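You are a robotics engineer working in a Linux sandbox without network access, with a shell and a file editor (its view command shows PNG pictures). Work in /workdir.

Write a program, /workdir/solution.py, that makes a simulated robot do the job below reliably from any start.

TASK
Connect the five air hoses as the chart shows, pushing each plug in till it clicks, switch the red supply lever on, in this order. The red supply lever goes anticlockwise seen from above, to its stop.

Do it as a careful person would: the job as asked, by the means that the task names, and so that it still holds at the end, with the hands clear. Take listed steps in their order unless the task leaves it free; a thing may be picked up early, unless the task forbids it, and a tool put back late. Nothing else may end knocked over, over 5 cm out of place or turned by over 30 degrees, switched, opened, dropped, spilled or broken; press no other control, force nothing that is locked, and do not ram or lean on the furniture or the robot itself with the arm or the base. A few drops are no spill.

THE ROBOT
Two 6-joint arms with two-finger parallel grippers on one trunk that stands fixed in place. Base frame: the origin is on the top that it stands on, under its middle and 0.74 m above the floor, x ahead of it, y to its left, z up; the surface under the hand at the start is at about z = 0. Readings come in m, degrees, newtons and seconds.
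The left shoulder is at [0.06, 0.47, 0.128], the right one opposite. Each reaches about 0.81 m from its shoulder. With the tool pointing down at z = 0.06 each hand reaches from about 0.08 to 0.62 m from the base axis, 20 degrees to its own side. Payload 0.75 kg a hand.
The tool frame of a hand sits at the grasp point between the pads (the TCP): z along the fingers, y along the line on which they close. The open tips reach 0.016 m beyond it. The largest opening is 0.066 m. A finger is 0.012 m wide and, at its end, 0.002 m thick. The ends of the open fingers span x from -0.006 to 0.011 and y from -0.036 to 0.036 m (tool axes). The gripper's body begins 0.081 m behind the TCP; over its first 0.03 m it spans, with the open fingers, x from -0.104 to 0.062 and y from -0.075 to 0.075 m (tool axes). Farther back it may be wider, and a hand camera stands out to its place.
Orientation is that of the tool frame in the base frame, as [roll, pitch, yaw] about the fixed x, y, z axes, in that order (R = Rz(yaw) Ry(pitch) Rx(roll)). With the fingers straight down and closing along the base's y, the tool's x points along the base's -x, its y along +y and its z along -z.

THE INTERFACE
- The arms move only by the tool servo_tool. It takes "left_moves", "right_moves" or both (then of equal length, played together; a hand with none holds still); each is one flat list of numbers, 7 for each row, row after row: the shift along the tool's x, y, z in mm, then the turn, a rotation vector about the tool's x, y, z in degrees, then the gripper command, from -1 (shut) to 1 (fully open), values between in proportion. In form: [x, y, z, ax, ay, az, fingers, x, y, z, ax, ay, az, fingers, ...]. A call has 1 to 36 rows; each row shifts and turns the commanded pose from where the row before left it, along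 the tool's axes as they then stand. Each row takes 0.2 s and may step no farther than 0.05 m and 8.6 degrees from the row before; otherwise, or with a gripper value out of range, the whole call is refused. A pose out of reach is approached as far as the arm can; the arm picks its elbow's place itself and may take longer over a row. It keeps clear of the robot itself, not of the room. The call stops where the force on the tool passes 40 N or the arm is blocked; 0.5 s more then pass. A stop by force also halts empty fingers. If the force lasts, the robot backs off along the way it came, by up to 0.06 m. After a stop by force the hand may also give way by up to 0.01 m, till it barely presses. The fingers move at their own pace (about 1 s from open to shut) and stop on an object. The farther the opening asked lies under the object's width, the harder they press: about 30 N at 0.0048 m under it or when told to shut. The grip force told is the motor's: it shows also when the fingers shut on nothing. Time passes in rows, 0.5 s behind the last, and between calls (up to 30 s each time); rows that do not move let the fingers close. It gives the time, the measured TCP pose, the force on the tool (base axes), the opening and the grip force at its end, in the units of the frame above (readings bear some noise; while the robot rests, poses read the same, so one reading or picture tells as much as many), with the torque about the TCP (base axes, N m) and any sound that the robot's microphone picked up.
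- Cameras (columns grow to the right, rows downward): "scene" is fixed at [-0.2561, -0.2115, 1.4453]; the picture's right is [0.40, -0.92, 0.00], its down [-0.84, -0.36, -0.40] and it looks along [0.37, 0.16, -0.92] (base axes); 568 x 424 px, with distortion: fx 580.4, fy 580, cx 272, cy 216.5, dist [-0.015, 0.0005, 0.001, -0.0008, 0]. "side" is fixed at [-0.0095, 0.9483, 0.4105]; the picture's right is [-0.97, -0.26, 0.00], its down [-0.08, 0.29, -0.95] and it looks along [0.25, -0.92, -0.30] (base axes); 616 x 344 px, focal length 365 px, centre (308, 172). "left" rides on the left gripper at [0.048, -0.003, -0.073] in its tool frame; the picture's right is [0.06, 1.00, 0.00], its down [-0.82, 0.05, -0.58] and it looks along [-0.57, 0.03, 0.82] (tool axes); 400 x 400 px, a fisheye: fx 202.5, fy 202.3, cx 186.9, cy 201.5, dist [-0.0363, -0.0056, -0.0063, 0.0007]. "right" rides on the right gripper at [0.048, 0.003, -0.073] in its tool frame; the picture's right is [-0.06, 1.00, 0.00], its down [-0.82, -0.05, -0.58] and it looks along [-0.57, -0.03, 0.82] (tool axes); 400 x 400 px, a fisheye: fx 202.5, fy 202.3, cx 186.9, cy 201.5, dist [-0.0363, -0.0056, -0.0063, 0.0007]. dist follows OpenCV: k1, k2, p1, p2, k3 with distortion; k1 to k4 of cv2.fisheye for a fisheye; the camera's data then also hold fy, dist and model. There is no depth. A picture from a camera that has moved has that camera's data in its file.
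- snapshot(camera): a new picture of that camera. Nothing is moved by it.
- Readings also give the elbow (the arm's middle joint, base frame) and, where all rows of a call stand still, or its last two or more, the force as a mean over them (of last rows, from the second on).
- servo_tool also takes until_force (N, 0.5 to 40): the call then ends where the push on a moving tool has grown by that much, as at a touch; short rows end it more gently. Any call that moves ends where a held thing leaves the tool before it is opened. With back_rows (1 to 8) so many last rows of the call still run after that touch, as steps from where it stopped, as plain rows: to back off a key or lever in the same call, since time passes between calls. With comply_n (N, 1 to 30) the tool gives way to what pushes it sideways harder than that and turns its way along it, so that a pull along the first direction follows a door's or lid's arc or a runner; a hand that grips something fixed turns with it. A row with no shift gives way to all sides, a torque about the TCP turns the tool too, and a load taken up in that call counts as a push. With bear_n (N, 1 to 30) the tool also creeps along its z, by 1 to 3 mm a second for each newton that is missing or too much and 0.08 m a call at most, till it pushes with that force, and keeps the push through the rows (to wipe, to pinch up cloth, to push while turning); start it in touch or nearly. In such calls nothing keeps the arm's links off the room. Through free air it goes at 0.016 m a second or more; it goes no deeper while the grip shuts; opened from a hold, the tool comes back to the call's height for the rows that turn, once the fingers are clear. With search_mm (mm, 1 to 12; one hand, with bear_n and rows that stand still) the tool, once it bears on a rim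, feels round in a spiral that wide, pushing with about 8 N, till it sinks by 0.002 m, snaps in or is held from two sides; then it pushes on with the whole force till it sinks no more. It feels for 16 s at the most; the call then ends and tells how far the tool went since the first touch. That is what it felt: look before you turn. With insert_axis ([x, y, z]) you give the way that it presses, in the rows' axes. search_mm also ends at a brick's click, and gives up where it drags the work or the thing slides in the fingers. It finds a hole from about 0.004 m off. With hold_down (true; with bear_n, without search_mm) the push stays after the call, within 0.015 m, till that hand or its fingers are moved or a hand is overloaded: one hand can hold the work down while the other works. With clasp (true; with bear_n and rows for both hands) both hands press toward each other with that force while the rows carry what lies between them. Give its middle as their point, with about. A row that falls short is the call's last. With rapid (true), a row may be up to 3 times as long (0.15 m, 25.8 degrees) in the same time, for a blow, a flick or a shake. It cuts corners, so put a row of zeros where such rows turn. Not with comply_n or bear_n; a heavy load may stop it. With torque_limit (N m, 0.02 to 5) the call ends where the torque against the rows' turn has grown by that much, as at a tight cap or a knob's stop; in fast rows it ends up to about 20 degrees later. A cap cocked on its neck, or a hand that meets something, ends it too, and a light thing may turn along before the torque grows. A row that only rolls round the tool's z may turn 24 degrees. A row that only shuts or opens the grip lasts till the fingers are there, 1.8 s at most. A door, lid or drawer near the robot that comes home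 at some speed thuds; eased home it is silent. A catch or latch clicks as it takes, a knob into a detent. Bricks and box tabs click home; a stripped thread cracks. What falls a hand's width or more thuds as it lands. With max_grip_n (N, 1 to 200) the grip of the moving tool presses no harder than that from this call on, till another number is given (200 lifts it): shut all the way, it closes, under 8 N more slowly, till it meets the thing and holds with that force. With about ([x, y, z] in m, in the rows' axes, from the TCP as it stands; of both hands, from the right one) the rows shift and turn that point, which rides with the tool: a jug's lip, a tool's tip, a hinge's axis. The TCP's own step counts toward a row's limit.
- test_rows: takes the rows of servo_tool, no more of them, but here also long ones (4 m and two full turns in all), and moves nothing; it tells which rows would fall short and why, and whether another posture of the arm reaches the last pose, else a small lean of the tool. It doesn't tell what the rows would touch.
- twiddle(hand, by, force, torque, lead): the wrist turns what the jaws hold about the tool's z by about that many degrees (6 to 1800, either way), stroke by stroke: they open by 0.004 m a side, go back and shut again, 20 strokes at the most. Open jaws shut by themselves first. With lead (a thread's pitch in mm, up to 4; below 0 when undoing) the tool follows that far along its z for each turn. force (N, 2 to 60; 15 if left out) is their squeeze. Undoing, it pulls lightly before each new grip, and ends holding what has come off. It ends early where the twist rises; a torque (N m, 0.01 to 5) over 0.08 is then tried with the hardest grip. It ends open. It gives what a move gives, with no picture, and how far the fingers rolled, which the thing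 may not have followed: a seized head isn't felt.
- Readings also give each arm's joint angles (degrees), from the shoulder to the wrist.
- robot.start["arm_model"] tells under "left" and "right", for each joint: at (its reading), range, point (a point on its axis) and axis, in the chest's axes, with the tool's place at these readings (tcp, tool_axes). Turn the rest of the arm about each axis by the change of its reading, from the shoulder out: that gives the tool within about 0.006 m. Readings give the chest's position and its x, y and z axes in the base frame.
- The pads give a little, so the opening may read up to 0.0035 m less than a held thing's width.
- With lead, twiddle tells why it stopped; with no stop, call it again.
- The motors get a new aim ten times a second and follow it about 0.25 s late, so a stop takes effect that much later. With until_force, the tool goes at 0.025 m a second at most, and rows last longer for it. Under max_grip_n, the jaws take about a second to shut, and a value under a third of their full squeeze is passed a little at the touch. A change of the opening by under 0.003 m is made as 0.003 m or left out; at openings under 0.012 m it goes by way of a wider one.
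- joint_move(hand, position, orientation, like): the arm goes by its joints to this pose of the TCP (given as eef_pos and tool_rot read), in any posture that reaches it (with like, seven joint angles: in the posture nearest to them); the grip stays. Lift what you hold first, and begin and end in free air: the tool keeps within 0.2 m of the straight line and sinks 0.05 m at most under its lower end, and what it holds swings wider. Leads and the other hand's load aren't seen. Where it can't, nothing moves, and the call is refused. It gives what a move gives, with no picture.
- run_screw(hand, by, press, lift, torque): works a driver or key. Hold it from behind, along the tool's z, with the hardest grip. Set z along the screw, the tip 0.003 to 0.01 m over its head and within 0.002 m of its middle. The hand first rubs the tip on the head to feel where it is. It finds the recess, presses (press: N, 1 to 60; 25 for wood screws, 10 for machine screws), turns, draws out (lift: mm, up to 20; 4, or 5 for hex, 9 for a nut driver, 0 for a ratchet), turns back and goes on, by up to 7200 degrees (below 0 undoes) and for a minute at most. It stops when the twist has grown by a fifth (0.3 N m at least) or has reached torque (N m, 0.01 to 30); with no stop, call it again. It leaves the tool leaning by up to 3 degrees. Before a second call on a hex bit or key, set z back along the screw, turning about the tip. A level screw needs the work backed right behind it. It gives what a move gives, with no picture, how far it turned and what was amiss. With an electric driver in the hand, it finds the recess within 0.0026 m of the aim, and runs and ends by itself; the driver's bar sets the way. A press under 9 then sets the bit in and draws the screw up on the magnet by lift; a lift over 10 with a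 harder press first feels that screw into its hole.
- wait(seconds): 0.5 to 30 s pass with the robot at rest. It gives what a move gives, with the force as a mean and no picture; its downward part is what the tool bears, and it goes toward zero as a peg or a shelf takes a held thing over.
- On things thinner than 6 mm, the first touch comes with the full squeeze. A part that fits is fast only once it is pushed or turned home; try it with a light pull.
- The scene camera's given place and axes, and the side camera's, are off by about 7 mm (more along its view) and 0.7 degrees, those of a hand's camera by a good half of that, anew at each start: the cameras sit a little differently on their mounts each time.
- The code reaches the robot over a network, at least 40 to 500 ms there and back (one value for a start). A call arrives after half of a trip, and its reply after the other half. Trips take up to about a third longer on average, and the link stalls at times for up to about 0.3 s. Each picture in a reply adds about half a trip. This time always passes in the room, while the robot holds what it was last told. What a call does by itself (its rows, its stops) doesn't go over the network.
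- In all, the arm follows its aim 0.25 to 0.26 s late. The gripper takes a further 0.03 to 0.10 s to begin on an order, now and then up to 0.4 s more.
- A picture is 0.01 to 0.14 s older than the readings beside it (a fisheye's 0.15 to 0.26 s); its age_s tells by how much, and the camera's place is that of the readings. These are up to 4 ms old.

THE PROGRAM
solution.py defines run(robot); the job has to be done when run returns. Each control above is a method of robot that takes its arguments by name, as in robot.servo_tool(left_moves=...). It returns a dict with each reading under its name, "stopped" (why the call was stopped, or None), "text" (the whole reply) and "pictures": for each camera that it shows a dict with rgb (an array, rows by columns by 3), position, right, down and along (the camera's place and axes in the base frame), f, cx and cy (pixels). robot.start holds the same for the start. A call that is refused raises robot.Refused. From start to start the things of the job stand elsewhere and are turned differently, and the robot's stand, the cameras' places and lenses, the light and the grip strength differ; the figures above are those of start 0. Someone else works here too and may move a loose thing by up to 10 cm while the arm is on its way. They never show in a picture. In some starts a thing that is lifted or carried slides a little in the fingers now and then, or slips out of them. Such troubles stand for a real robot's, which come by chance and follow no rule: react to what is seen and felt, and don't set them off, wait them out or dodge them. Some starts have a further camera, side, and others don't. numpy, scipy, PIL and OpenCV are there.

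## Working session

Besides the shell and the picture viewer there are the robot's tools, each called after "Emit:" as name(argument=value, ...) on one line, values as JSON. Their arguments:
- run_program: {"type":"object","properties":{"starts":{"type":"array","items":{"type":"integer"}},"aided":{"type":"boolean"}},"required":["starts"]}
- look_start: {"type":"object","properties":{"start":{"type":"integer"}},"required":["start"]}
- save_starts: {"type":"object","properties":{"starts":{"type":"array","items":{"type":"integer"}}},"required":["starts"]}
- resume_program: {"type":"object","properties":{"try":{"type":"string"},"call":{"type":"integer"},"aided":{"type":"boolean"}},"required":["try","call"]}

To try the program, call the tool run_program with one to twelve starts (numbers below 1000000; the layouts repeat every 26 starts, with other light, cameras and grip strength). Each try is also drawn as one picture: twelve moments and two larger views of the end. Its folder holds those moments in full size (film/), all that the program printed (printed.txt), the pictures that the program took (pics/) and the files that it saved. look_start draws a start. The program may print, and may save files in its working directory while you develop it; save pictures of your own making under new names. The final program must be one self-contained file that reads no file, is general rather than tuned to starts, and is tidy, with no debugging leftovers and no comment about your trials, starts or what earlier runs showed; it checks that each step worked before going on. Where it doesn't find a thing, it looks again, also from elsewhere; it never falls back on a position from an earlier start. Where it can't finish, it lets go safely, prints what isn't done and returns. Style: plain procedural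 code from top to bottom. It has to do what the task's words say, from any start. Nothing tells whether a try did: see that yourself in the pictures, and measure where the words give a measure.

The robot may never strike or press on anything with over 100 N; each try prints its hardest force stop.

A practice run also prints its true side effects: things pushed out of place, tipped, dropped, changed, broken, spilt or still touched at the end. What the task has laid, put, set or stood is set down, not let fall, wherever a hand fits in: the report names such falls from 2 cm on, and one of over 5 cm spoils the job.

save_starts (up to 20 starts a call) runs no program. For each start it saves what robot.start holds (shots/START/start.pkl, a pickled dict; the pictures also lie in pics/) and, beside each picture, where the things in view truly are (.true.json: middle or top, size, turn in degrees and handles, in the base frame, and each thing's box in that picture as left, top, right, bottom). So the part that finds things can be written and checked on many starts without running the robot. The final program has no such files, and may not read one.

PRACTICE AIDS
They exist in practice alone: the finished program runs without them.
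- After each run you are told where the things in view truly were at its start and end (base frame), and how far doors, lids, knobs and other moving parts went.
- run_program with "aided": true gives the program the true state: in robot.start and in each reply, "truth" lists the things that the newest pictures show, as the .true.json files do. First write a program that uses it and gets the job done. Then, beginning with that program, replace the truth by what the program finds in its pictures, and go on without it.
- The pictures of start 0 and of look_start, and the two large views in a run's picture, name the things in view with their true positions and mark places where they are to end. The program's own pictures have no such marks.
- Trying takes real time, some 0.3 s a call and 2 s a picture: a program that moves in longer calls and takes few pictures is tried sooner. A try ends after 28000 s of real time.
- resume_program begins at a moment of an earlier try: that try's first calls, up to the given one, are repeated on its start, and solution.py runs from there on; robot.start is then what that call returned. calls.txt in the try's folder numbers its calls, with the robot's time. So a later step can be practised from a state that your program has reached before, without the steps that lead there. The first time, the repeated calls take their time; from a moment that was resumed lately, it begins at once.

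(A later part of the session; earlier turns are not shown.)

```bash
cd /workdir && cat src/50_act.py
```

```text
# ---------------------------------------------------------------- looking for the plugs

def travel(job, arm, place, angles):
    """Go there over the top of everything, and round the arm's own base."""
    place, angles = np.array(place, float), np.array(angles, float)
    legs = []
    if np.linalg.norm((place - arm.place)[:2]) > 0.04 or np.abs(angles - arm.angles).max() > 25:
        start, end = (within_reach(arm, np.r_[at[:2], max(at[2], CRUISE_Z)], held)
                      for at, held in ((arm.place, arm.angles), (place, angles)))
        legs += [(np.r_[arm.place[:2], max(arm.place[2], CARRY_Z)], arm.angles, 0.03), (start, arm.angles, 0.045)]
        (near, first), (far, last) = ((np.hypot(*(at - arm.shoulder)[:2]), bearing(at - arm.shoulder)) for at in (start, end))
        for t, turned in ((0.25, 0.12), (0.5, 0.5), (0.75, 0.88), (1.0, 1.0)):
            at = arm.shoulder + (near + (far - near) * t) * heading(first + (last - first) * t)
            at = np.array([min(at[0], max(start[0], end[0], 0.3)), at[1], start[2] + (end[2] - start[2]) * t])
            now = arm.angles + (angles - arm.angles) * turned + [(last - first) * (t - turned), 0, 0]
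            legs.append((within_reach(arm, at, now), now, 0.045))
    return move(job, arm, *legs, (place, angles, 0.03), rest=2)


def park(job, arm):
    """Take the empty hand to its lookout."""
    arm.opening = FULL_OPENING
    for _ in range(3):
        if np.linalg.norm(arm.place - lookout(arm)) > 0.001 or arm.adrift:
            travel(job, arm, lookout(arm), (0, 0, LOOKOUT_PITCH))
            regain_command(job, arm)


def other_arm(job, arm):
    return job.arms['right' if arm.hand == 'left' else 'left']


def note_plugs(job, cam):
    """Add what a picture shows to what is known of the loose plugs and of the litter of hoses."""
    for plug in find_plugs(job, cam, [colour for colour in COLOURS if free_ports(job, colour)]):
        for phantom in job.phantoms:
            if phantom.colour == plug.colour and np.linalg.norm(phantom.place - plug.place) < 0.02:
                plug.doubt, plug.sharpness = plug.doubt + 0.5, plug.sharpness / 3
        job.sightings.append(plug)
    job.litter = np.maximum(job.litter, sample(cam, cam['things'], bench_grid(0.004, LITTER_STEP)))
    job.plugs = []
    for plug in sorted(job.sightings, key=lambda plug: -plug.sharpness):
        alike = sum(other.colour == plug.colour for other in job.plugs)
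        if alike < len(free_ports(job, plug.colour)) and all(
                np.linalg.norm(plug.place - other.place) > (0.028 if other.colour == plug.colour else 0.01)
                for other in job.plugs):
            job.plugs.append(plug)


def litter_at(job, place):
    row, column = np.round((place[:2] - BENCH_CORNER) / LITTER_STEP).astype(int)
    return job.litter[max(row - 7, 0):row + 8, max(column - 7, 0):column + 8].mean()


def look_round(job, last):
    """Find the loose plugs, from as many places as it takes. last is the arm that is still out over the bench."""
    job.sightings, job.litter = [], np.zeros(bench_grid(0, LITTER_STEP).shape[:2])
    views = [(last, (0.2, 0.08, 0.22), -20), (last, None, 0), (other_arm(job, last), None, 0)]
    extra = [((0.2, 0.08, 0.22), 70), ((0.29, 0.3, 0.2), 90), ((0.12, 0.17, 0.17), -100), ((0.27, 0.12, 0.17), -90),
             ((0.3, 0.42, 0.2), 0)]
    views += [(arm, place, yaw) for place, yaw in extra for arm in (other_arm(job, last), last)]
    for count, (arm, place, yaw) in enumerate(views):
        if count >= 3 and sum(plug.doubt < (0.5 if count < 7 else 1) for plug in job.plugs) == len(PORT_Y) - len(job.seated):
            break
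        if place is None:
            park(job, arm)
        else:
            park(job, other_arm(job, arm))
            arm.opening, angles = FULL_OPENING, (yaw * arm.side, 0, LOOKOUT_PITCH)
            place = np.array(place) * [1, arm.side, 1]
            place[0] = min(place[0], job.rail[0] - 0.1)
            travel(job, arm, within_reach(arm, place, angles), angles)
        note_plugs(job, snapshot(job, arm))
    print('  look', count, ' '.join('%s(%.2f,%.2f,%d)%s' % (p.colour[:3], *p.place[:2], p.yaw, '?' * bool(p.doubt >= 0.5)) for p in job.plugs))  #dev


def look_closer(job, grasp):
    """The plug as seen from just above it, following it if it has been moved; None if it is gone."""
    arm, plug = grasp.arm, grasp.plug
    park(job, other_arm(job, arm))
    arm.opening = FULL_OPENING
    for height in (HOVER_Z, 0.17):
        place = np.r_[grasp.place[:2], height]
        if room_for_hand(job, place, grasp.angles, FULL_OPENING) < 0.012:
            place[2] = max(place[2], 0.125)
        travel(job, arm, within_reach(arm, place, grasp.angles), grasp.angles)
        mates = [other.place for other in job.plugs if other.colour == plug.colour and other is not plug]
        seen = [other for other in find_plugs(job, snapshot(job, arm), [plug.colour])
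                if np.linalg.norm(other.place - plug.place) < (0.03 if height == HOVER_Z else 0.13)
                and all(np.linalg.norm(other.place - place) > 0.02 for place in mates)]
        if seen:
            closest = min(seen, key=lambda other: np.linalg.norm(other.place - plug.place))
            closest.close = arm if np.linalg.norm(closest.place - plug.place) < 0.03 else None
            return closest
    return None


def next_move(job):
    """The cheapest move, its plug checked from close by; None where there is nothing to be done."""
    moves = [move for plug in job.plugs for move in moves_for(job, plug)]
    latest = None
    for patience in range(8):
        if not moves:
            break
        best = min(moves, key=lambda move: move.cost - (1 + patience) * (move.grasp.plug is latest))
        plug = best.grasp.plug
        if plug is latest and plug.close is best.grasp.arm:
            return best
        latest = look_closer(job, best.grasp)
        print('  closer', plug.colour, plug.place[:2].round(3), 'cost %.1f' % best.cost, '->', latest and (latest.place[:2].round(3), round(latest.yaw)))  #dev
        job.plugs = [other for other in job.plugs if other is not plug]
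        moves = [move for move in moves if move.grasp.plug is not plug]
        if latest:
            job.plugs.append(latest)
            moves += moves_for(job, latest)
        else:
            job.phantoms.append(plug)
    return None


# ---------------------------------------------------------------- picking, carrying and laying down

def lowest_tip(arm):
    place, axes = tool_pose(arm)
    return (place + (FINGER_ENDS + np.sign(FINGER_ENDS) * [0, max(arm.width / 2 - BODY_RADIUS, 0), 0]) @ axes.T)[:, 2].min()


def way_down(angles):
    """The fingers go down along their own lean."""
    return tool_axes(angles)[:, 2] * [1, 1, 0] * (abs(angles[1]) > 5) - UP


def descend(job, arm, place, angles):
    """Lower the hand to a place at the bench in steps, each making up for how far it trailed the last."""
    lead = np.zeros(3)
    for height, step in ((0.028, 0.015), (0.007, 0.009), (0.0, 0.004)):
        goal = place - way_down(angles) * height
        if not move(job, arm, (goal + lead, angles, step), rest=2):
            return False
        error = goal - tool_pose(arm)[0]
        lead += np.clip(error, -0.008, 0.008) if height > 0.01 else np.clip(error, -0.002, 0.002)
    if error[2] < -0.0015:
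        return move(job, arm, (goal + lead, angles, 0.004), rest=2)
    return True


def rise(job, arm):
    place = arm.place - way_down(arm.angles) * max(CARRY_Z - arm.place[2], 0.02)
    return move(job, arm, (place, arm.angles, 0.015), rest=1)


def holding(arm):
    return 0.0125 < arm.width < 0.0215


def pick(job, grasp):
    """Take the plug from the bench and lift it. Gives what is known of it in the fingers, or None."""
    arm, angles = grasp.arm, grasp.angles
    arm.opening = grasp.opening
    if not travel(job, arm, grasp.place - way_down(angles) * 0.05, angles):
        return None
    reached = descend(job, arm, grasp.place, angles)
    print('   down', mm(tool_pose(arm)[0] - grasp.place), 'gap', mm(lowest_tip(arm)), arm.force, end=' ')  #dev
    if reached and lowest_tip(arm) < 0.0075:
        set_fingers(job, arm, 0.0)
        print('width', mm(arm.width), end=' ')  #dev
        if not holding(arm):
            set_fingers(job, arm, grasp.opening)
    place, axes = tool_pose(arm)
    depth = (axes.T @ (grasp.plug.place - place))[2]
    rise(job, arm)
    print('lifted', mm(arm.width))  #dev
    if arm.opening == 0 and holding(arm):
        return Record(arm=arm, colour=grasp.plug.colour, grasp=grasp,
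                      numbers=np.array([GRIP_X, 0, depth, 0, angles[2], 0]))
    return None


def hose_needed(job, anchor, place, yaw):
    """The length of hose from a seated plug to a plug with this pose."""
    chord = (place + COLLAR_END * heading(yaw) - anchor)[:2]
    bends = np.radians(np.abs([wrapped(bearing(chord) - job.rail[2] - 180), wrapped(bearing(chord) - yaw)]))
    return np.linalg.norm(chord) + BEND_RADIUS * (bends - np.sin(bends)).sum()


def carry(job, held, place, angles):
    """Carry the plug there, out round the front of the hoses that hang from the rail."""
    arm, anchor, legs = held.arm, anchor_of(job, held.colour), []
    start, end = to_rail(job.rail, arm.place), to_rail(job.rail, place)
    for t in np.linspace(0, 1, 8)[1:-1]:
        x, y, _ = start + (end - start) * [t, min(max(t - 0.1, 0) / 0.7, 1), 0]
        now = arm.angles + (angles - arm.angles) * t
        if abs(end[1] - start[1]) > 0.06:
            loops = any(colour != held.colour and abs(PORT_Y[port] - y) < 0.12 for port, colour in job.seated.items())
            x = min(x, LANE_X + (0.01 if loops else 0.04)) if t < 0.8 else x
        for x in sorted(np.arange(x - 0.1, PORT_X - 0.05, 0.01), key=lambda other: abs(other - x)):
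            at = from_rail(job.rail, [x, y, CARRY_Z])
            yaw = now[0] + 180 * held.grasp.reversed
            if (reach_left(arm, at, now) > 0 and room_for_hand(job, at, now, 0.02) > 0.015
                    and (anchor is None or hose_needed(job, anchor, at, yaw) < HOSE_LENGTH - 0.005)):
                legs.append((at, now, 0.025))
                break
    return move(job, arm, *legs, (place, angles, 0.02), rest=2) and holding(arm)


def let_go(job, arm):
    set_fingers(job, arm, 0.028)
    rise(job, arm)


def lay_down(job, held, spots):
    """Set the plug down on the first of these spots that the arm can reach, else right where it is."""
    arm = held.arm
    ways = ((spot.place, laying_angles(job, held.grasp, spot)) for spot in spots)
    place, angles = next((way for way in ways if way[1] is not None), (held.grasp.plug.place, held.grasp.angles))
    place = grip_place(place, angles)
    if holding(arm) and not carry(job, held, place - way_down(angles) * (CARRY_Z - place[2]), angles):
        place, angles = np.r_[arm.place[:2], place[2]], arm.angles
    if holding(arm):
        descend(job, arm, place, angles)
    let_go(job, arm)


# ---------------------------------------------------------------- seating a plug

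def seating_angles(job, held, port):
    """The tool's angles that put the held plug along the port, or None where the hand cannot stand so."""
    yaw, pitch = job.rail[2] - held.numbers[3], held.numbers[4]
    lean = seating_lean(job, held.arm, port, pitch)
    return np.array([yaw, lean, pitch]) if lean is not None and -16 < pitch < 32 else None


def line_up(job, held, goal, angles, tolerance):
    """Run the stem's tip up to the goal, always the same way so that the joints trail alike."""
    arm, axis = held.arm, heading(job.rail[2])
    place = goal - tool_axes(angles) @ tip_in_tool(held)
    for _ in range(6):
        if not move(job, arm, (place + held.lead - 0.025 * axis, angles, 0.02), (place + held.lead, angles, 0.009), rest=2):
            return False
        error = goal - stem_tip(held)
        print('   line', mm(error), mm(held.lead))  #dev
        if np.abs(error @ attitude(job.rail[2]) * [0.4, 1, 1]).max() < tolerance:
            break
        held.lead += np.clip(error, -0.008, 0.008) * 0.85
    return holding(arm)


def find_mouth(job, cam, port):
    """The middle of the port's mouth, corrected across the line of sight by the picture."""
    expected = port_place(job.rail, port)
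    for place, _, _ in find_bores(cam, job.rail, expected, 0.007, 0.007)[:1]:
        sight = unit(place - cam['position'])
        return cam['position'] + sight * (sight @ (expected - cam['position']))
    return None


def press(job, held, lined, depth, force):
    """Send the stem's tip to this depth in the port, pushing with this force. Gives the depth that it has.

    The joints are springs, so they are commanded as far beyond as the force bends them.
    """
    arm, axis = held.arm, heading(job.rail[2])
    place, _, jacobian = forward(arm, arm.q + arm.errors[:6])
    wrench = np.r_[force * axis, np.cross(stem_tip(held) - place, force * axis)]
    q = inverse(arm, lined.command[0] + (depth - lined.depth) * axis, lined.command[1], arm.q)
    pose = forward(arm, q + jacobian.T @ wrench / JOINT_STIFFNESS)[:2]
    lined.going = play(job, arm, steps_between(arm.command, pose, 0.012 if force else 0.005) + [pose] * 2)
    print('   press %.1f %d' % (depth * 1000, force), mm((stem_tip(held) - lined.mouth) @ attitude(job.rail[2])), arm.force, mm(arm.width), 'SNAP' * ('snap' in job.heard))  #dev
    return (stem_tip(held) - lined.mouth) @ axis


def push_home(job, held, lined):
    """Feed the stem in and push until it clicks, then ease off. Gives the depth that it came to."""
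    depth = press(job, held, lined, max(lined.depth, 0.008), 0)
    for force in (4, 8, 13, 18, 22, 26, 30):
        stuck_outside, missed = force > 8 and depth < 0.0045, depth > PORT_DEPTH + 0.006
        if 'snap' in job.heard or stuck_outside or missed or not lined.going or not holding(held.arm):
            break
        depth = press(job, held, lined, np.clip(depth + 0.002, 0.004, PORT_DEPTH), force)
    if lined.going:
        press(job, held, lined, min(depth, PORT_DEPTH) - 0.002, 0)
    return depth


def grip_again(job, held, lined):
    """Let a plug that sticks half way settle in the port, and take it afresh."""
    set_fingers(job, held.arm, 0.026)
    depth = (stem_tip(held) - lined.mouth) @ heading(job.rail[2])
    press(job, held, lined, depth - 0.003, 0)
    set_fingers(job, held.arm, 0.0)
    return holding(held.arm) and see_held_plug(held.arm, snapshot(job, held.arm), held)


def seat(job, held, port):
    """Put the held plug into the port. Tells whether it clicked home."""
    arm, axis, mouth = held.arm, heading(job.rail[2]), port_place(job.rail, port)
    held.lead, job.heard = np.array([0.002, 0.0, 0.002]), ''
    angles = seating_angles(job, held, port)
    if angles is None or not carry(job, held, mouth - 0.085 * axis + 0.012 * UP, angles):
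        return False
    nudges = [(0, 0), (0, -0.0025), (0, 0.0025), (0.002, 0), (-0.002, 0)]
    for _ in range(8):
        if not nudges or angles is None or not line_up(job, held, mouth - 0.018 * axis, angles, 0.003):
            break
        cam = snapshot(job, arm)
        seen = see_held_plug(arm, cam, held)
        print('   held', seen, held.note, mm(held.numbers[:3]), held.numbers[3:].round(1), check_truth(job, held))  #dev
        if not seen:
            break
        before, angles = angles, seating_angles(job, held, port)
        if angles is None or np.abs(angles - before).max() > 8:
            continue
        found = find_mouth(job, cam, port)
        print('   mouth', None if found is None else mm(found - port_place(job.rail, port)))  #dev
        mouth = mouth if found is None else found
        aim = mouth + attitude(job.rail[2]) @ [0, *nudges.pop(0)]
        if not line_up(job, held, aim - 0.004 * axis, angles, 0.0008):
            break
        lined = Record(command=arm.command, depth=(stem_tip(held) - aim) @ axis, mouth=aim, going=True)
        depth = push_home(job, held, lined)
        for _ in range(2):
            if 'snap' not in job.heard and lined.going and 0.005 < depth < PORT_DEPTH + 0.006 and grip_again(job, held, lined):
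                print('   again', held.note, mm(held.numbers[:3]), held.numbers[3:].round(1), check_truth(job, held))  #dev
                depth = push_home(job, held, lined)
        if 'snap' in job.heard:
            return True
        if not lined.going or not holding(arm):
            break
        if depth < 0.0045 and len(nudges) == 4 and depth > 0.001:
            nudges[:2] = nudges[1::-1]
    move(job, arm, (arm.place - 0.04 * axis, arm.angles, 0.01), rest=1)
    return False


def make_move(job, move):
    """Pick the plug, and seat it or lay it where it can be taken better."""
    grasp, port = move.grasp, move.port
    arm, plug = grasp.arm, grasp.plug
    print('%.0f' % job.reply['time'], arm.hand, plug.colour, plug.place[:2].round(3), grasp.angles.round(), grasp.opening, 'grasp %.1f cost %.1f' % (grasp.cost, move.cost), '->', PORT_NAMES[port] if port is not None else (move.spot.place[:2].round(3), round(move.spot.yaw)))  #dev
    mates = [other for other in job.plugs if other.colour == plug.colour and other is not plug]
    held = pick(job, grasp)
    if held is None:
        job.failures.append(grasp)
        let_go(job, arm)
    elif port is None:
        job.shifts.append(plug.colour)
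        lay_down(job, held, [move.spot])
    elif not see_held_plug(arm, snapshot(job, arm), held):
        print('   not seen', held.note)  #dev
        job.failures.append(grasp)
        lay_down(job, held, [])
    elif seat(job, held, port):
        job.seated[port] = plug.colour
        print('The', plug.colour, 'hose has clicked into', PORT_NAMES[port])
        let_go(job, arm)
    else:
        print('   NOT SEATED')  #dev
        job.misses.append((arm.hand, port))
        lay_down(job, held, resting_places(job, plug, mates))
```

```bash
cd /workdir && cat src/40_plan.py src/60_lever.py src/70_main.py
```

```text
# ---------------------------------------------------------------- planning a grasp

HAND_BODY = np.array([[x, y, z] for x in (-0.104, -0.05, 0.0, 0.062) for y in (-0.075, -0.03, 0.03, 0.075)
                      for z in (-0.081, -0.14)] + [[x, y, -0.064] for x in (0.03, 0.07) for y in (-0.022, 0.022)])


def seated_box(port):
    low = np.array([PORT_X + COLLAR_END - BODY_HALF, PORT_Y[port] - BODY_RADIUS, PORT_Z - BODY_RADIUS])
    return low, np.array([PORT_X, PORT_Y[port] + BODY_RADIUS, PORT_Z + BODY_RADIUS])


def room_for_hand(job, place, angles, opening):
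    """How near the hand comes to the rail, the plugs seated in it, the wall and the robot's feet."""
    points = np.vstack([finger_points(opening, -1), finger_points(opening, 1), HAND_BODY])
    points = place + points @ tool_axes(angles).T
    boxes = np.array(list(RAIL_BOXES) + [seated_box(port) for port in job.seated])
    local = to_rail(job.rail, points)[:, None]
    beyond = np.maximum(boxes[:, 0] - local, local - boxes[:, 1])
    rail = (np.linalg.norm(np.maximum(beyond, 0), axis=2) + np.minimum(beyond.max(2), 0)).min()
    feet = min(np.maximum(np.linalg.norm(points[:, :2] - middle, axis=1) - radius, points[:, 2] - top).min()
               for middle, radius, top in robot_posts(job))
    return min(rail, feet - 0.008, points[:, 1].min() - WALL_Y)


def grip_place(place, angles):
    """Where the tool stands when it holds a plug lying there, the lower fingertip just off the bench."""
    axes = tool_axes(angles)
    height = TIP_GAP - (FINGER_ENDS @ axes[2]).min()
    along = (LYING_Z - height - axes[2, 0] * GRIP_X) / axes[2, 2]
    return np.r_[place[:2], LYING_Z] - axes @ [GRIP_X, 0, along]


def seating_lean(job, arm, port, pitch):
    """The least lean with which this arm reaches the port holding a plug at this pitch, or None."""
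    place = port_place(job.rail, port) - 0.013 * heading(job.rail[2]) + 0.009 * UP
    for lean in (0, 5, 10, 15):
        angles = (job.rail[2], -lean * arm.side, pitch)
        if reach_left(arm, place, angles) > 0.012:
            return angles[1]
    return None


def clutter_cost(plug, opening, skew):
    """How much of other things the fingers would land on or sweep in."""
    local = NEAR_PLUG @ attitude(skew)
    x, y = np.abs(local[..., 0]), np.abs(local[..., 1])
    swept = (x < 0.011) & (y < opening / 2 + 0.004)
    brushed = (x < 0.014) & (y < opening / 2 + 0.009) & (plug.clutter > 2)
    return plug.clutter[swept | brushed].sum() / 40


def hose_end(job, colour, port):
    """1 for the port of a hose's left end, -1 for that of its right one."""
    return 1 if port == min(job.wiring[colour]) else -1


def bent_yaw(job, yaw, end):
    """A plug's heading, counted so that turning it to the rail's bends the hose into a plain U."""
    return job.rail[2] + 110 * end + wrapped(yaw - job.rail[2] - 110 * end)


def grasps(job, arm, plug, port=None):
    """This arm's best way to take the plug for each way round the wrist can turn, cheapest first.

    With a port, only the one that can seat the plug there.
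    """
    if np.linalg.norm((plug.place - arm.shoulder)[:2]) > 0.67:
        return []
    if port is None:
        yaws, leans = wrapped(plug.yaw) + np.array([0, -180, 180, -360, 360]), (0, -12, 12, -24, 24)
        pitches = {pitch: 0 for pitch in (10, 0, -15, 20)}
    else:
        yaws, leans = [bent_yaw(job, plug.yaw, hose_end(job, plug.colour, port))], (0, -12, 12)
        pitches = {pitch: seating_lean(job, arm, port, pitch) for pitch in (10, 0, 20)}
    ways = []
    for skew, opening in product((0, -10, 10, -20, 20), (0.038, 0.031, 0.026)):
        if opening > 0.024 + 0.0006 * abs(skew):
            fingers = (skew / 15) ** 2 + (0.038 - opening) ** 2 / 0.00015 + clutter_cost(plug, opening, skew)
            ways += [(fingers + abs(pitch - 10) / 25 + abs(later) / 15 + (lean / 12) ** 2, skew, lean, pitch, opening)
                     for lean in leans for pitch, later in pitches.items() if later is not None]
    found = []
    for yaw in yaws:
        best, reaches = Record(cost=np.inf), {}
        for cost, skew, lean, pitch, opening in sorted(ways) if abs(yaw - bearing(plug.place - arm.shoulder)) < 200 else []:
            if cost > best.cost:
                break
            angles = (yaw + skew, lean, pitch)
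            if angles not in reaches:
                place = grip_place(plug.place, angles)
                reaches[angles] = place, min(reach_left(arm, place + up * UP, angles) for up in (0, 0.05))
            place, reach = reaches[angles]
            room = room_for_hand(job, place, angles, opening) if reach > 0.004 else 0
            cost += max(0.008 - room, 0) * 200 + max(0.02 - reach, 0) * 40 + trouble(job, plug, angles)
            if room > 0.002 and cost < best.cost:
                best = Record(cost=cost, arm=arm, plug=plug, angles=np.array(angles), place=place, opening=opening,
                              skew=skew, reversed=abs(wrapped(yaw - plug.yaw)) > 90)
        found += [best] if best.cost < np.inf else []
    return sorted(found, key=lambda grasp: grasp.cost)


def trouble(job, plug, angles):
    """What speaks against a grasp because ones like it have failed."""
    return sum(1.0 + 2.5 * np.exp(-(np.linalg.norm(angles - failed.angles) / 12) ** 2) for failed in job.failures
               if np.linalg.norm(failed.plug.place - plug.place) < 0.025 and failed.plug.colour == plug.colour)


# ---------------------------------------------------------------- choosing what to do next

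EXTRA_MOVE = 5.0


def free_ports(job, colour):
    return [port for port in job.wiring[colour] if port not in job.seated]


def anchor_of(job, colour):
    """Where the hose leaves its one seated plug, or None."""
    for port in job.wiring[colour]:
        if port in job.seated:
            return port_place(job.rail, port) + (COLLAR_END - BODY_HALF) * heading(job.rail[2])
    return None


def dragged(plug, *stops):
    """A guess at where a plug gets to while the hose's other end is carried through these places."""
    place, yaw = plug.place, plug.yaw
    for stop in stops:
        offset = (place - stop) * [1, 1, 0]
        pulled = np.linalg.norm(offset) - HOSE_LENGTH - 0.02
        if pulled > 0:
            place = place - unit(offset) * pulled
            yaw += min(pulled / 0.08, 1) * wrapped(bearing(offset) - yaw)
    return Record(place=place, yaw=yaw, colour=plug.colour)


def way_to_port(job, port):
    return [from_rail(job.rail, [x, PORT_Y[port], 0]) for x in (LANE_X + 0.03, PORT_X - BODY_HALF)]


def awkwardness(job, plug, port):
    """About how many extra moves a plug that lies so needs before it can go into the port."""
    yaw, excess = bent_yaw(job, plug.yaw, hose_end(job, plug.colour, port)), np.inf
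    for arm in job.servers[port]:
        offset = plug.place - arm.shoulder
        far = np.hypot(offset[0], offset[1])
        excess = min(excess, (max(far - 0.54, 0) + max(0.22 - far, 0)) / 0.07
                     + max(abs(yaw - bearing(offset)) - 150, 0) / 40)
    excess += (max(0.11 - np.hypot(*plug.place[:2]), 0) + max(plug.place[0] - job.rail[0] - PORT_X + 0.06, 0)) / 0.05
    return min(excess, 1) + 0.15 * excess


def prospects(job, ends, ports):
    """About how many extra moves the loose ends of a hose need before they are in these ports."""
    if len(ports) == 1:
        return 1.5 * awkwardness(job, ends[0], ports[0]) if ends else 0.7
    return min(awkwardness(job, order[0], first)
               + prospects(job, [dragged(end, *way_to_port(job, first)) for end in order[1:]], [second])
               for order in permutations(ends) for first, second in permutations(ports))


def under_loop(job, colour, place):
    """Whether this hose will hang over the place once it is connected."""
    x, y, _ = to_rail(job.rail, place)
    left, right = (PORT_Y[port] for port in sorted(job.wiring[colour]))
    return x > LOOP_X and right - 0.025 < y < left + 0.025


def resting_places(job, plug, mates):
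    """Where the plug could be laid down with its hose at ease, and what each is worth: cheapest first."""
    ports, anchor, spots = free_ports(job, plug.colour), anchor_of(job, plug.colour), []
    if anchor is None:
        for x, y in product((LANE_X - 0.03, LANE_X + 0.01, LANE_X + 0.05, LANE_X + 0.09), np.arange(-0.39, 0.4, 0.03)):
            place = np.array([job.rail[0] + x, y, LYING_Z])
            away = place - (mates[0].place if mates else plug.place - 0.3 * heading(plug.yaw))
            spots += [(place, plug.yaw + wrapped(bearing(away) + bend - plug.yaw),
                       abs(bend) / 70 + 8 * max(HOSE_LENGTH - np.linalg.norm(away), 0)) for bend in (0, -35, 35)]
    else:
        end = hose_end(job, plug.colour, ports[0])
        for arc, chord, bend in product(range(-45, 166, 15), (1.0, 0.85), (0, -25, 25)):
            place = anchor + chord * (HOSE_LENGTH + 0.01) * np.sinc(arc / 360) * heading(job.rail[2] + end * (180 - arc / 2))
            spots.append((np.r_[place[:2], LYING_Z], job.rail[2] + end * (180 - arc) + bend,
                          abs(bend) / 50 + 3 * (1 - chord) + max(arc - 90, 0) / 60))
    rated = []
    for place, yaw, strain in spots:
        if place[0] < 0.02 or to_rail(job.rail, place)[0] > PORT_X - 0.07 or np.linalg.norm(place - plug.place) < 0.02:
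            continue
        spot = Record(place=place, yaw=yaw, colour=plug.colour)
        others = [np.linalg.norm(other.place - place) for other in job.plugs if other is not plug]
        spot.cost = (strain + EXTRA_MOVE * prospects(job, [spot] + [dragged(mate, place) for mate in mates], ports)
                     + 8 * litter_at(job, place) + 8 * np.exp(-(np.array(others) / 0.04) ** 2).sum()
                     + 2.5 * any(under_loop(job, colour, place) for colour in COLOURS if not free_ports(job, colour))
                     + 2 * np.linalg.norm(place - plug.place))
        rated.append(spot)
    return sorted(rated, key=lambda spot: spot.cost)


def laying_angles(job, grasp, spot):
    """The tool's angles when it lays the plug on the spot, or None where the arm cannot do that."""
    yaw, ports = grasp.plug.yaw, free_ports(job, spot.colour)
    if len(ports) == 1:
        yaw = bent_yaw(job, yaw, hose_end(job, spot.colour, ports[0]))
    angles = grasp.angles + [spot.yaw - yaw, 0, 0]
    place = grip_place(spot.place, angles)
    if (min(reach_left(grasp.arm, place + up * UP, angles) for up in (0, 0.05)) > 0.004
            and room_for_hand(job, place, angles, 0.03) > 0.012):
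        return angles
    return None


def moves_for(job, plug):
    """What can be done with this plug: records with a cost, a grasp, and a port or a spot to take it to."""
    ports = free_ports(job, plug.colour)
    mates = [other for other in job.plugs if other.colour == plug.colour and other is not plug]
    start = -EXTRA_MOVE * prospects(job, [plug] + mates, ports) + 3 * plug.doubt
    start -= 1.0 * any(under_loop(job, colour, plug.place) for colour in COLOURS if colour != plug.colour)
    moves = []
    for port in ports:
        if len(ports) == 1:
            after = -1.0 + 2.0 * sum(under_loop(job, plug.colour, other.place) for other in job.plugs if other is not plug)
        else:
            after = EXTRA_MOVE * prospects(job, [dragged(mate, *way_to_port(job, port)) for mate in mates],
                                           [other for other in ports if other != port])
            after += max(-20 - hose_end(job, plug.colour, port) * bent_yaw(job, plug.yaw, hose_end(job, plug.colour, port)), 0) / 15
        for arm in job.servers[port]:
            moves += [Record(cost=start + grasp.cost + after + job.misses.count((arm.hand, port)), grasp=grasp, port=port)
                      for grasp in grasps(job, arm, plug, port)]
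    if not moves or min(move.cost for move in moves) > 1.5:
        spots = resting_places(job, plug, mates)
        for arm in job.arms.values():
            near = [spot for spot in spots if np.linalg.norm((spot.place - arm.shoulder)[:2]) < 0.6]
            for grasp in grasps(job, arm, plug):
                spot = next((spot for spot in near if laying_angles(job, grasp, spot) is not None), None)
                if spot:
                    again = job.shifts.count(plug.colour)
                    moves.append(Record(cost=start + grasp.cost + EXTRA_MOVE + spot.cost - 1.5 + again,
                                        grasp=grasp, port=None, spot=spot))
    return moves


# ---------------------------------------------------------------- the lever

LEVER_ANGLES = (0, 0, 25)


def lever_angle(job, cam):
    """How far the lever stands anticlockwise from OFF, or None where it is not seen."""
    red = colour_maps(cam['image'], 3)['red']
    handle = plane_grid([0, 0, LEVER_Z + 0.003], [1, 0, 0], [0, 1, 0], (0.018, LEVER_LENGTH - 0.002), (-0.004, 0.0045), 0.001)
    angles = np.arange(-15, 106)
    cover = np.array([sample(cam, red, from_rail(job.rail, handle @ attitude(angle - 90).T)).mean() for angle in angles])
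    return angles[cover > 0.85 * cover.max()].mean() if cover.max() > 0.5 else None


def look_at_lever(job, arm):
    arm.opening = FULL_OPENING
    for back, aside in ((0.0, 0.0), (0.02, 0.02), (0.02, -0.03)):
        angles = (job.rail[2], 0, 0)
        travel(job, arm, within_reach(arm, from_rail(job.rail, [-0.03 - back, aside - 0.012, CRUISE_Z]), angles), angles)
        angle = lever_angle(job, snapshot(job, arm))
        if angle is not None:
            return angle
    raise Unfinished('the supply lever was not found')


def switch_on(job):
    """Push the lever round with the shut fingers until it is felt and seen to stand at its stop."""
    arm = job.arms['left']
    angles = np.array([job.rail[2], 0, 0]) + LEVER_ANGLES

    def behind(angle, gap, height=0.0):
        """The fingertips beside the handle as it stands at this angle."""
        tip = from_rail(job.rail, attitude(angle - 90) @ [0.033, -0.011 - gap, LEVER_Z + 0.001 + height])
        return tip - tool_axes(angles) @ [0.0025, 0, 0.010]

    park(job, other_arm(job, arm))
    angle = look_at_lever(job, arm)
    for beyond in (0.010, 0.014, 0.018, 0.022):
        arm.opening = 0.0
        travel(job, arm, behind(angle, 0.010, 0.04), angles)
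        move(job, arm, (behind(angle, 0.010, 0.02), angles, 0.008), rest=2)
        lead = np.clip(behind(angle, 0.010, 0.02) - tool_pose(arm)[0], -0.008, 0.008) * UP
        move(job, arm, (behind(angle, 0.010) + lead, angles, 0.008), rest=2)
        print('   lever', angle, mm(tool_pose(arm)[0] - behind(angle, 0.010)))  #dev
        for now, gap in [(now, -0.003) for now in np.arange(angle, 90, 15)] + [(90, -0.003), (90, -beyond)]:
            if not move(job, arm, (behind(now, gap) + lead, angles, 0.004), rest=1):
                break
            error = behind(now, gap) - tool_pose(arm)[0]
            lead += np.clip(error, -0.002, 0.002) * UP
            print('   ', now, mm(error), arm.force, job.reply.get('heard'))  #dev
        move(job, arm, (behind(90, 0.008) + lead, angles, 0.008), (behind(90, 0.008, 0.05), angles, 0.015))
        angle = look_at_lever(job, arm)
        print('   lever now', angle)  #dev
        if angle > 85:
            return
    raise Unfinished('the supply lever is not at its stop')


# ---------------------------------------------------------------- the job

def connect_hoses(job):
    job.servers = [[arm for arm in job.arms.values() if seating_lean(job, arm, port, 10) is not None]
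                   for port in range(len(PORT_Y))]
    last, idle = job.arms['right'], 0
    for _ in range(40):
        if len(job.seated) == len(PORT_Y) or idle == 3:
            break
        look_round(job, last)
        move = next_move(job)
        if move:
            make_move(job, move)
            last, idle = move.grasp.arm, 0
        else:
            idle += 1
        if job.reply['time'] > 1500: break  #dev
    missing = ['%s hose to %s' % (colour, PORT_NAMES[port]) for colour in COLOURS for port in free_ports(job, colour)]
    if missing:
        raise Unfinished('not connected: ' + ', '.join(missing) + '; the supply lever is left off')


def run(robot):
    job = Record(robot=robot, arms={hand: make_arm(robot.start, hand) for hand in HANDS}, heard='', rail=None,
                 views=[], marks=[], seated={}, plugs=[], phantoms=[], failures=[], misses=[], shifts=[])
    take_readings(job, robot.start)
    try:
        find_rail(job)
        survey(job)
        job.wiring = {'green': (1, 2), 'blue': (3, 5), 'yellow': (0, 4), 'red': (6, 8), 'black': (7, 9)}
        connect_hoses(job)
        switch_on(job)
        print('All five hoses are connected and the supply is on.')
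    except Unfinished as reason:
        print('Not done:', reason)
    for arm in job.arms.values():
        park(job, arm)
```

```bash
cd /workdir && cat src/20_vision.py
```

```text
# ---------------------------------------------------------------- seeing

def balanced(rgb):
    """The picture divided by the colour of the grey bench, which fills most of it."""
    pixels = rgb[::3, ::3].reshape(-1, 3).astype(np.float32)
    top = pixels.max(1)
    grey = pixels[(top - pixels.min(1) < 0.22 * top) & (top > 0.55 * np.percentile(top, 88))]
    return rgb.astype(np.float32) / np.median(grey if len(grey) else pixels + 1, 0)


def colour_maps(image, reach):
    """For each hose colour, how much of every pixel has it. Black is told from what lies within reach px."""
    hue, saturation, value = cv2.split(cv2.cvtColor(cv2.GaussianBlur(image, (0, 0), 0.5), cv2.COLOR_RGB2HSV))
    strength = saturation * value / (value + 0.1)
    maps = {name: np.clip((strength / full - 0.15) / 0.7, 0, 1) * (np.abs(wrapped(hue - tint)) < 24)
            * np.clip((value - 0.25) / 0.15, 0, 1) for name, (tint, full) in TINTS.items()}
    size = 2 * int(reach) + 1
    around = cv2.morphologyEx(cv2.GaussianBlur(np.minimum(value, 1.1), (0, 0), 1.5), cv2.MORPH_CLOSE,
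                              cv2.getStructuringElement(cv2.MORPH_ELLIPSE, (size, size)))
    maps['black'] = (np.clip((0.68 - value / np.sqrt(np.maximum(around, 0.05))) / 0.26, 0, 1) * (around > 0.45)
                     * np.clip((0.4 - strength) / 0.12, 0, 1))
    return maps


def peaks(score, least, apart):
    """Places of the local maxima of a map, the highest first."""
    found, score = [], score.copy()
    while len(found) < 12:
        _, top, _, (column, row) = cv2.minMaxLoc(score)
        if top < least:
            break
        found.append((row, column))
        cv2.circle(score, (column, row), int(apart), -1.0, -1)
    return found


def plane_grid(origin, first, second, first_span, second_span, step):
    a, b = np.meshgrid(np.arange(*first_span, step), np.arange(*second_span, step), indexing='ij')
    return origin + a[..., None] * np.asarray(first) + b[..., None] * np.asarray(second)


def bench_grid(height, step):
    return plane_grid([*BENCH_CORNER, height], [1, 0, 0], [0, 1, 0], (0, 0.8), (0, 1.4), step)


def find_main_valve(cam):
    """A rough rail pose (x, y, heading) from the big blue block, or None."""
    low, high = np.array(MAIN_VALVE)
    grid = bench_grid(high[2] - 0.012, 0.002)
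    blue = (sample(cam, colour_maps(cam['image'], 3)['blue'], grid) > 0.5).astype(np.uint8)
    blue = cv2.morphologyEx(cv2.morphologyEx(blue, cv2.MORPH_OPEN, np.ones((5, 5))), cv2.MORPH_CLOSE, np.ones((9, 9)))
    count, labels, stats, _ = cv2.connectedComponentsWithStats(blue)
    if count < 2:
        return None
    points = grid[labels == 1 + stats[1:, 4].argmax()][:, :2]
    middle, sides, angle = cv2.minAreaRect(points.astype(np.float32))
    yaw = (angle + (90 if sides[0] > sides[1] else 0) + 90) % 180 - 90
    if not 0.85 < max(sides) / (high[1] - low[1]) < 1.35 or not 0.04 < min(sides) < 0.13:
        return None
    return np.r_[middle - (attitude(yaw) @ (low + high) / 2)[:2], yaw]


def find_bores(cam, rail, around, sideways, upright):
    """Dark bores in blue collars on the ports' plane near a point: (place, pixel, score), best first."""
    step, edge = 0.0004, 16
    spans = [(-half - edge * step, half + (edge + 0.5) * step) for half in (upright, sideways)]
    grid = plane_grid(around, [0, 0, 1], heading(rail[2] + 90), *spans, step)
    face = sample(cam, cam['image'], grid)
    radius = (np.hypot(*np.mgrid[-edge:edge + 1, -edge:edge + 1]) * step).astype(np.float32)
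    pattern, within = np.clip((radius - 0.0023) / 0.0014, 0, 1), (radius < 0.006).astype(np.float32)
    blueness = face[..., 2] - face[..., 0]
    score = sum(np.nan_to_num(cv2.matchTemplate(layer, pattern, cv2.TM_CCOEFF_NORMED, mask=within), 0, 0, 0, 0)
                for layer in (blueness, face[..., 2])) / 2
    collar = cv2.matchTemplate(blueness, pattern * within / (pattern * within).sum(), cv2.TM_CCORR)
    score = (score * (collar > 0.15)).astype(np.float32)
    found = []
    for row, column in peaks(score, 0.58, 0.012 / step):
        window = np.s_[max(row - 3, 0):row + 4, max(column - 3, 0):column + 4]
        weight = np.maximum(score[window] - 0.85 * score[row, column], 0)[..., None]
        place = (grid[edge:-edge, edge:-edge][window] * weight).sum((0, 1)) / weight.sum()
        found.append((place, project(cam, place), score[row, column]))
    return found


def learn_fingers(arm, cams):
    """The open fingers are what stays dark in all pictures; their corners locate the camera."""
    light = np.percentile([cv2.GaussianBlur(cam['image'].max(2), (0, 0), 0.6) for cam in cams], 85, axis=0)
    light = light.astype(np.float32)
    arm.fingers = cv2.dilate((light < 0.6).astype(np.uint8), np.ones((5, 5))) > 0
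    on_tool = placed_camera(arm, cams[0], np.zeros(3), np.eye(3), np.zeros(12))
    arm.corner_pixels = []
    for side, (u, v) in zip((-1, 1), project(on_tool, FINGER_CORNERS).astype(int)):
        patch = cv2.resize(light[v - 28:v + 28, u - 28:u + 28], None, fx=4, fy=4)
        dark = patch < (np.percentile(patch, 4) + np.percentile(patch, 70)) / 2
        labels = cv2.connectedComponents(cv2.morphologyEx(dark.astype(np.uint8), cv2.MORPH_OPEN, np.ones((3, 3))))[1]
        rows, columns = np.nonzero(labels == 1 + np.bincount(labels[-1], minlength=2)[1:].argmax())
        corner = (rows + 0.8 * side * columns).argmin()
        arm.corner_pixels.append((np.array([columns[corner], rows[corner]]) + 0.5) / 4 - 0.5 + [u - 28, v - 28])


def free_view(job, cam):
    """Which pixels can show the open bench: not the fingers, the rail, seated plugs or the robot."""
    hidden = job.arms[cam['hand']].fingers.astype(np.uint8)
    hidden[:4] = hidden[:, :4] = hidden[:, -4:] = 1
    solids = [from_rail(job.rail, corners(((low[0], y, low[2]), (high[0], min(y + 0.05, high[1]), high[2]))))
              for low, high in RAIL_BOXES for y in np.arange(low[1], high[1], 0.05)]
    solids += [port_place(job.rail, port) + corners(((-0.032, -0.012, -0.01), (0, 0.012, 0.01))) @ attitude(job.rail[2]).T
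               for port in job.seated]
    for (x, y), radius, top in robot_posts(job):
        solids.append(np.vstack([ring(z, radius)[:, [1, 2, 0]] for z in (0, top)]) + [x, y, 0])
    for solid in solids:
        if (unit(solid - cam['position']) @ cam['along']).min() > 0.1:
            cv2.fillConvexPoly(hidden, np.round(outline(cam, solid)).astype(np.int32), 1)
    return (hidden == 0).astype(np.float32)


def robot_posts(job):
    """The robot's own feet as upright cylinders: (middle, radius, top)."""
    posts = [((0.0, 0.0), 0.040, 0.035), ((0.0, 0.0), 0.028, 0.09), ((-0.015, 0.0), 0.02, 0.3)]
    for arm in job.arms.values():
        posts += [(arm.shoulder[:2], 0.100, 0.012), (arm.shoulder[:2], 0.065, 0.16),
                  (arm.shoulder[:2] - [0.08, 0], 0.065, 0.09)]
    return posts


def plug_edges(cam, place, axes):
    """Points on the edges of a plug that the camera sees, their normals in the picture, and which edge has which."""
    eye = (cam['position'] - place) @ axes
    rear, front = ring(-BODY_HALF, BODY_RADIUS, 6), ring(BODY_HALF, BODY_RADIUS, 6)
    facing = ring(0, 1, 6, 30) @ eye > 0.866 * BODY_RADIUS
    lines = [(rear[i], front[i]) for i in range(6) if facing[i] or facing[i - 1]]
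    lines += [(front[i], front[(i + 1) % 6]) for i in range(6) if facing[i]]
    lines += [(rear[i], rear[(i + 1) % 6]) for i in range(6) if facing[i] or eye[0] < -BODY_HALF]
    on_body = len(lines)

    def rim(x, radius, angle):
        return ring(x, radius, 1, bearing(eye[1:]) + angle)[0]

    lines += [(rim(-BODY_HALF, 0.0045, a), rim(COLLAR_END, 0.004, a)) for a in (-95, 95)]
    lines += [(rim(-BODY_HALF, 0.0045, a), rim(-BODY_HALF, 0.0045, a + 45)) for a in (-45, 0)]
    lines += [(rim(COLLAR_END, 0.0027, -40), rim(COLLAR_END, 0.0027, 40))]
    on_collar = len(lines)
    lines += [(rim(BODY_HALF, STEM_RADIUS, a), rim(STEM_TIP - 0.001, STEM_RADIUS, a)) for a in (-90, 90)]
    lines += [(rim(STEM_TIP, 0.0026, -35), rim(STEM_TIP, 0.0026, 35))]
    counts = [int(np.linalg.norm(b - a) / 0.0015) + 2 for a, b in lines]
    points = np.vstack([a + (b - a) * np.linspace(0.12, 0.88, count)[:, None] for (a, b), count in zip(lines, counts)])
    ways, edge = np.repeat([unit(b - a) for a, b in lines], counts, 0), np.repeat(range(len(lines)), counts)
    pixels = project(cam, place + points @ axes.T)
    collar = np.vstack([ring(-BODY_HALF, COLLAR_RADIUS), ring(COLLAR_END, COLLAR_RADIUS), ring(-0.03, 0.002)])
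    clear_of_collar, clear_of_body = (outside(outline(cam, place + solid @ axes.T), pixels) > 1.5
                                      for solid in (collar, np.vstack([rear, front])))
    shown = np.where(edge < on_body, clear_of_collar, (edge < on_collar) | clear_of_body)
    if 'free' in cam:
        shown &= sample(cam, cam['free'], place + points[None] @ axes.T)[0] > 0.5
    along = unit(project(cam, place + (points + 0.001 * ways) @ axes.T) - pixels)
    return points[shown], along[shown, ::-1] * [1, -1], (edge[shown] == np.unique(edge[shown])[:, None]) * 1.0


def edge_score(image, pixels, normals, members, reach):
    """How well edges of the picture run through these pixels, for each set of them."""
    first, second = (cv2.remap(image, (pixels + side * reach * normals).astype(np.float32), None, cv2.INTER_LINEAR)
                     for side in (-1, 1))
    counts = members.sum(1)
    contrast = np.linalg.norm(members @ (first - second), axis=-1) / counts
    return np.sqrt(contrast + 0.02) @ np.sqrt(counts) / np.sqrt(counts).sum()


def fit_plug(cam, pose_of, trials, shifts, steps, penalty):
    """Fit a plug's edges to a picture: (score, numbers). The first three numbers are the plug's place.

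    Every trial is tried at all shifts; the best few are then refined by multiples of steps.
    """
    def edges_at(numbers):
        points, normals, members = plug_edges(cam, *pose_of(numbers))

        def score(trial, moved, reach):
            place, axes = pose_of(trial)
            pixels = project(cam, place + points @ axes.T + moved[:, None])
            return edge_score(cam['soft'], pixels, normals, members, reach) - penalty(trial)

        return score if len(points) > 20 else lambda trial, moved, reach: np.zeros(len(moved))

    starts, fits = [], []
    for trial in trials:
        scores = edges_at(trial)(trial, shifts, 1.5)
        starts.append((scores.max(), np.r_[trial[:3] + shifts[scores.argmax()], trial[3:]]))
    for _, start in sorted(starts, key=lambda pair: -pair[0])[:3]:
        score, count = edges_at(start), len(steps)
        result = minimize(lambda by: -score(start + by @ steps, np.zeros((1, 3)), 1.0)[0], np.zeros(count),
                          method='Nelder-Mead', options=dict(initial_simplex=np.vstack([np.zeros(count), np.eye(count)]),
                                                             xatol=0.1, fatol=2e-4, maxfev=70 * count))
        fits.append((-result.fun, start + result.x @ steps))
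    return max(fits, key=lambda pair: pair[0])


def hose_evidence(cam, seen, place, yaw):
    """How clearly a hose leaves a lying plug backward, straight or bent."""
    length, bend = np.meshgrid(np.arange(0.005, 0.035, 0.002), np.arange(-30.0, 30.1, 2.5))
    local = np.stack([COLLAR_END - length * np.sinc(bend * length / np.pi), bend * length ** 2 / 2,
                      -np.minimum(length / 10, 0.004)], -1)
    return max(sample(cam, seen, place + (local + [0, side, 0]) @ attitude(yaw).T).mean(1).max()
               for side in (-0.002, 0, 0.002))


def find_plugs(job, cam, colours=COLOURS):
    """The plugs that lie on the bench in a hand camera's picture, taken with open fingers."""
    step, height = 0.0015, cam['position'][2]
    maps = colour_maps(cam['image'], 0.024 * cam['f'] / height)
    free = cam['free'] = free_view(job, cam)
    things = cam['things'] = np.minimum(sum(maps.values()), 1) * free
    span = (-min(1.4 * height, 0.5), min(1.4 * height, 0.5))
    grid = plane_grid([*cam['position'][:2], LYING_Z], [1, 0, 0], [0, 1, 0], span, span, step)
    on_bench = (to_rail(job.rail, grid)[..., 0] < 0.04) & (np.abs(grid[..., 1]) < 0.62) & (grid[..., 0] > -0.085)
    disc = cv2.getStructuringElement(cv2.MORPH_ELLIPSE, (11, 11)).astype(np.float32)
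    plugs, every = [], sample(cam, things, grid)
    for colour in colours:
        seen = maps[colour] * free
        plan = (sample(cam, seen, grid) * on_bench).astype(np.float32)
        plan = np.maximum(plan, np.minimum(cv2.dilate(plan, disc[2:-2, 2:-2]), 0.5 * every))
        for spot in peaks(cv2.filter2D(plan, -1, disc / disc.sum()), 0.55, 0.02 / step):
            plug = examine_plug(cam, seen, colour, grid[spot])
            if plug and all(np.linalg.norm(plug.place - other.place) > 0.012 for other in plugs):
                plug.clutter = clutter_round(cam, plug, things, things - seen)
                plugs.append(plug)
    return plugs


def darker_than_bench(cam, place, yaw):
    """How many times lighter it is just outside a plug's outline than in it, nearly all round. Shadows fade instead."""
    body = np.vstack([ring(x, BODY_RADIUS, 6) for x in (-BODY_HALF, BODY_HALF)])
    border = outline(cam, place + body @ attitude(yaw).T)
    reach = max(1.5, 0.0015 * pixels_per_metre(cam, place))
    pixels = np.round(border.mean(0)).astype(int) + np.mgrid[-40:41, -40:41].reshape(2, -1).T
    pixels = pixels[((pixels >= 0) & (pixels < cam['free'].shape[::-1])).all(1)]
    gap, value = outside(border, pixels), cam['image'][pixels[:, 1], pixels[:, 0]].max(1)
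    halo = (gap > reach) & (gap < 2 * reach)
    return np.percentile(value[halo], 25) / (np.percentile(value[gap < 0], 40) + 0.01)


def examine_plug(cam, seen, colour, spot):
    """The plug at a blob of its colour, or None where the blob is something else."""
    box = plane_grid(np.zeros(3), [1, 0, 0], [0, 1, 0], (-0.011, 0.0115), (-0.007, 0.0075), 0.002)
    yaws = sorted(range(0, 360, 10), key=lambda yaw: -sample(cam, seen, spot + box @ attitude(yaw).T).mean()
                  - 0.3 * hose_evidence(cam, seen, spot, yaw))
    shifts = plane_grid(np.zeros(3), [1, 0, 0], [0, 1, 0], (-0.0078, 0.008), (-0.0078, 0.008), 0.0013).reshape(-1, 3)
    score, numbers = fit_plug(cam, lambda n: (n[:3], attitude(n[3])), [np.r_[spot, yaw] for yaw in yaws[:10]],
                              shifts, np.diag([0.0007, 0.0007, 0, 4.0])[[0, 1, 3]], lambda n: 0)
    place, yaw = numbers[:3], numbers[3]
    behind, before = hose_evidence(cam, seen, place, yaw), hose_evidence(cam, seen, place, yaw + 180)
    body = place + box @ attitude(yaw).T
    visible, filled = sample(cam, cam['free'], place + 1.3 * box @ attitude(yaw).T).mean(), sample(cam, seen, body).mean()
    covered = sample(cam, cam['things'], body).mean() - filled
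    if score < 0.33 or visible < 0.6 or filled < 0.25 or filled + 0.5 * covered < 0.5:
        return None
    if colour == 'black' and (filled < 0.7 or darker_than_bench(cam, place, yaw) < 1.28):
        return None
    return Record(colour=colour, place=place, yaw=wrapped(yaw + (180 if before > behind + 0.2 else 0)), close=None,
                  dark=2, score=score, filled=filled, behind=behind, before=before,  #dev
                  doubt=max(0.3 - abs(behind - before), 0) * 2.5 + max(0.85 - visible, 0) * 2 + max(0.6 - filled, 0) * 2,
                  pixel=project(cam, place), sharpness=pixels_per_metre(cam, place) * filled * visible ** 2,
                  plain=visible > 0.95 and filled > 0.8 and behind > before + 0.3)


NEAR_PLUG = plane_grid(np.zeros(3), [1, 0, 0], [0, 1, 0], (-0.03, 0.0305), (-0.04, 0.0405), 0.001)


def clutter_round(cam, plug, things, foreign):
    """What lies on NEAR_PLUG besides the plug itself: hoses count 1, other plugs 5."""
    x, y = NEAR_PLUG[..., 0], NEAR_PLUG[..., 1]
    grid = plug.place + NEAR_PLUG @ attitude(plug.yaw).T
    own = (np.abs(y) < BODY_RADIUS + 0.003) & (x < BODY_HALF + 0.004) | (np.abs(y) < 0.005)
    clutter = np.where(own, sample(cam, foreign, grid), sample(cam, things, grid - [0, 0, 0.004]))
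    solid = cv2.morphologyEx((clutter > 0.5).astype(np.uint8), cv2.MORPH_OPEN, np.ones((8, 8)))
    return clutter + 4 * solid


def finger_points(opening, side):
    """Points on one finger's hull, in the tool frame."""
    return np.array([[0.0025 + front * min(0.0065 + 0.31 * up, 0.024),
                      side * (opening / 2 + outer * min(0.002 + 0.36 * up, 0.017)), FINGER_TIP_Z - up]
                     for up in (0, 0.008, 0.016, 0.026, 0.038, 0.05, 0.075) for front in (-1, 1) for outer in (0, 1)])


def held_axes(numbers):
    """A held plug's axes in the tool frame. Its numbers: place, yaw, the tool's pitch that levels it, roll."""
    return (attitude(numbers[3], 0, -numbers[4]).T * [-1, 1, -1]).T @ attitude(0, numbers[5])


def see_held_plug(arm, cam, held):
    """Bring the plug's pose in the fingers up to date. Tells whether it is there, stem first."""
    on_tool, last = placed_camera(arm, cam, np.zeros(3), np.eye(3), arm.errors), held.numbers
    sight = unit(last[:3] - on_tool['position'])
    ways = np.eye(6)
    ways[0, :3], ways[2, :3] = np.cross([0, 1, 0], sight), sight
    shifts = np.array(list(product(np.arange(-12, 12.1, 0.8), (-1, -0.5, 0, 0.5, 1), (-4, 0, 4)))) @ ways[:3, :3] / 1000
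    trials = [np.r_[last[0], 0, last[2], 0, last[4] + change, roll] for change in range(-32, 33, 8)
              for roll in ((0, -12, 12) if arm.width > 0.0157 else (30, -18, 18))]
    score, numbers = fit_plug(on_tool, lambda n: (n[:3], held_axes(n)), trials, shifts,
                              np.diag([0.0005, 0.0003, 0.0015, 1.0, 3.0, 5.0]) @ ways,
                              lambda n: np.hypot(n[4] - last[4], 4) / 7000)
    place, axes = numbers[:3], held_axes(np.r_[numbers[:5], 0])
    body = plane_grid(np.zeros(3), [1, 0, 0], [0, 1, 0], (-0.002, 0.008), (-0.004, 0.0045), 0.002)
    hose = plane_grid(np.zeros(3), [0, 1, 0], [1, 0, 0], (-0.002, 0.0025), (-0.0275, -0.024), 0.001)
    on_body, on_hose = (has_colour(sample(on_tool, cam['image'], place + grid @ axes.T), held.colour).mean()
                        for grid in (body, hose))
    held.note = 'score %.2f body %.2f hose %.2f' % (score, on_body, on_hose)  #dev
    if score < 0.33 or on_body < 0.3 or on_hose < 0.2:
        return False
    held.numbers = numbers
    return True


def has_colour(pixels, colour):
    hue, saturation, value = cv2.split(cv2.cvtColor(pixels, cv2.COLOR_RGB2HSV))
    if colour == 'black':
        return (value < 0.5) & (saturation * value < 0.1)
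    return (np.abs(wrapped(hue - TINTS[colour][0])) < 24) & (saturation > 0.2)


def tip_in_tool(held):
    return held.numbers[:3] + STEM_TIP * held_axes(held.numbers)[:, 0]


def stem_tip(held):
    place, axes = tool_pose(held.arm)
    return place + axes @ tip_in_tool(held)
```

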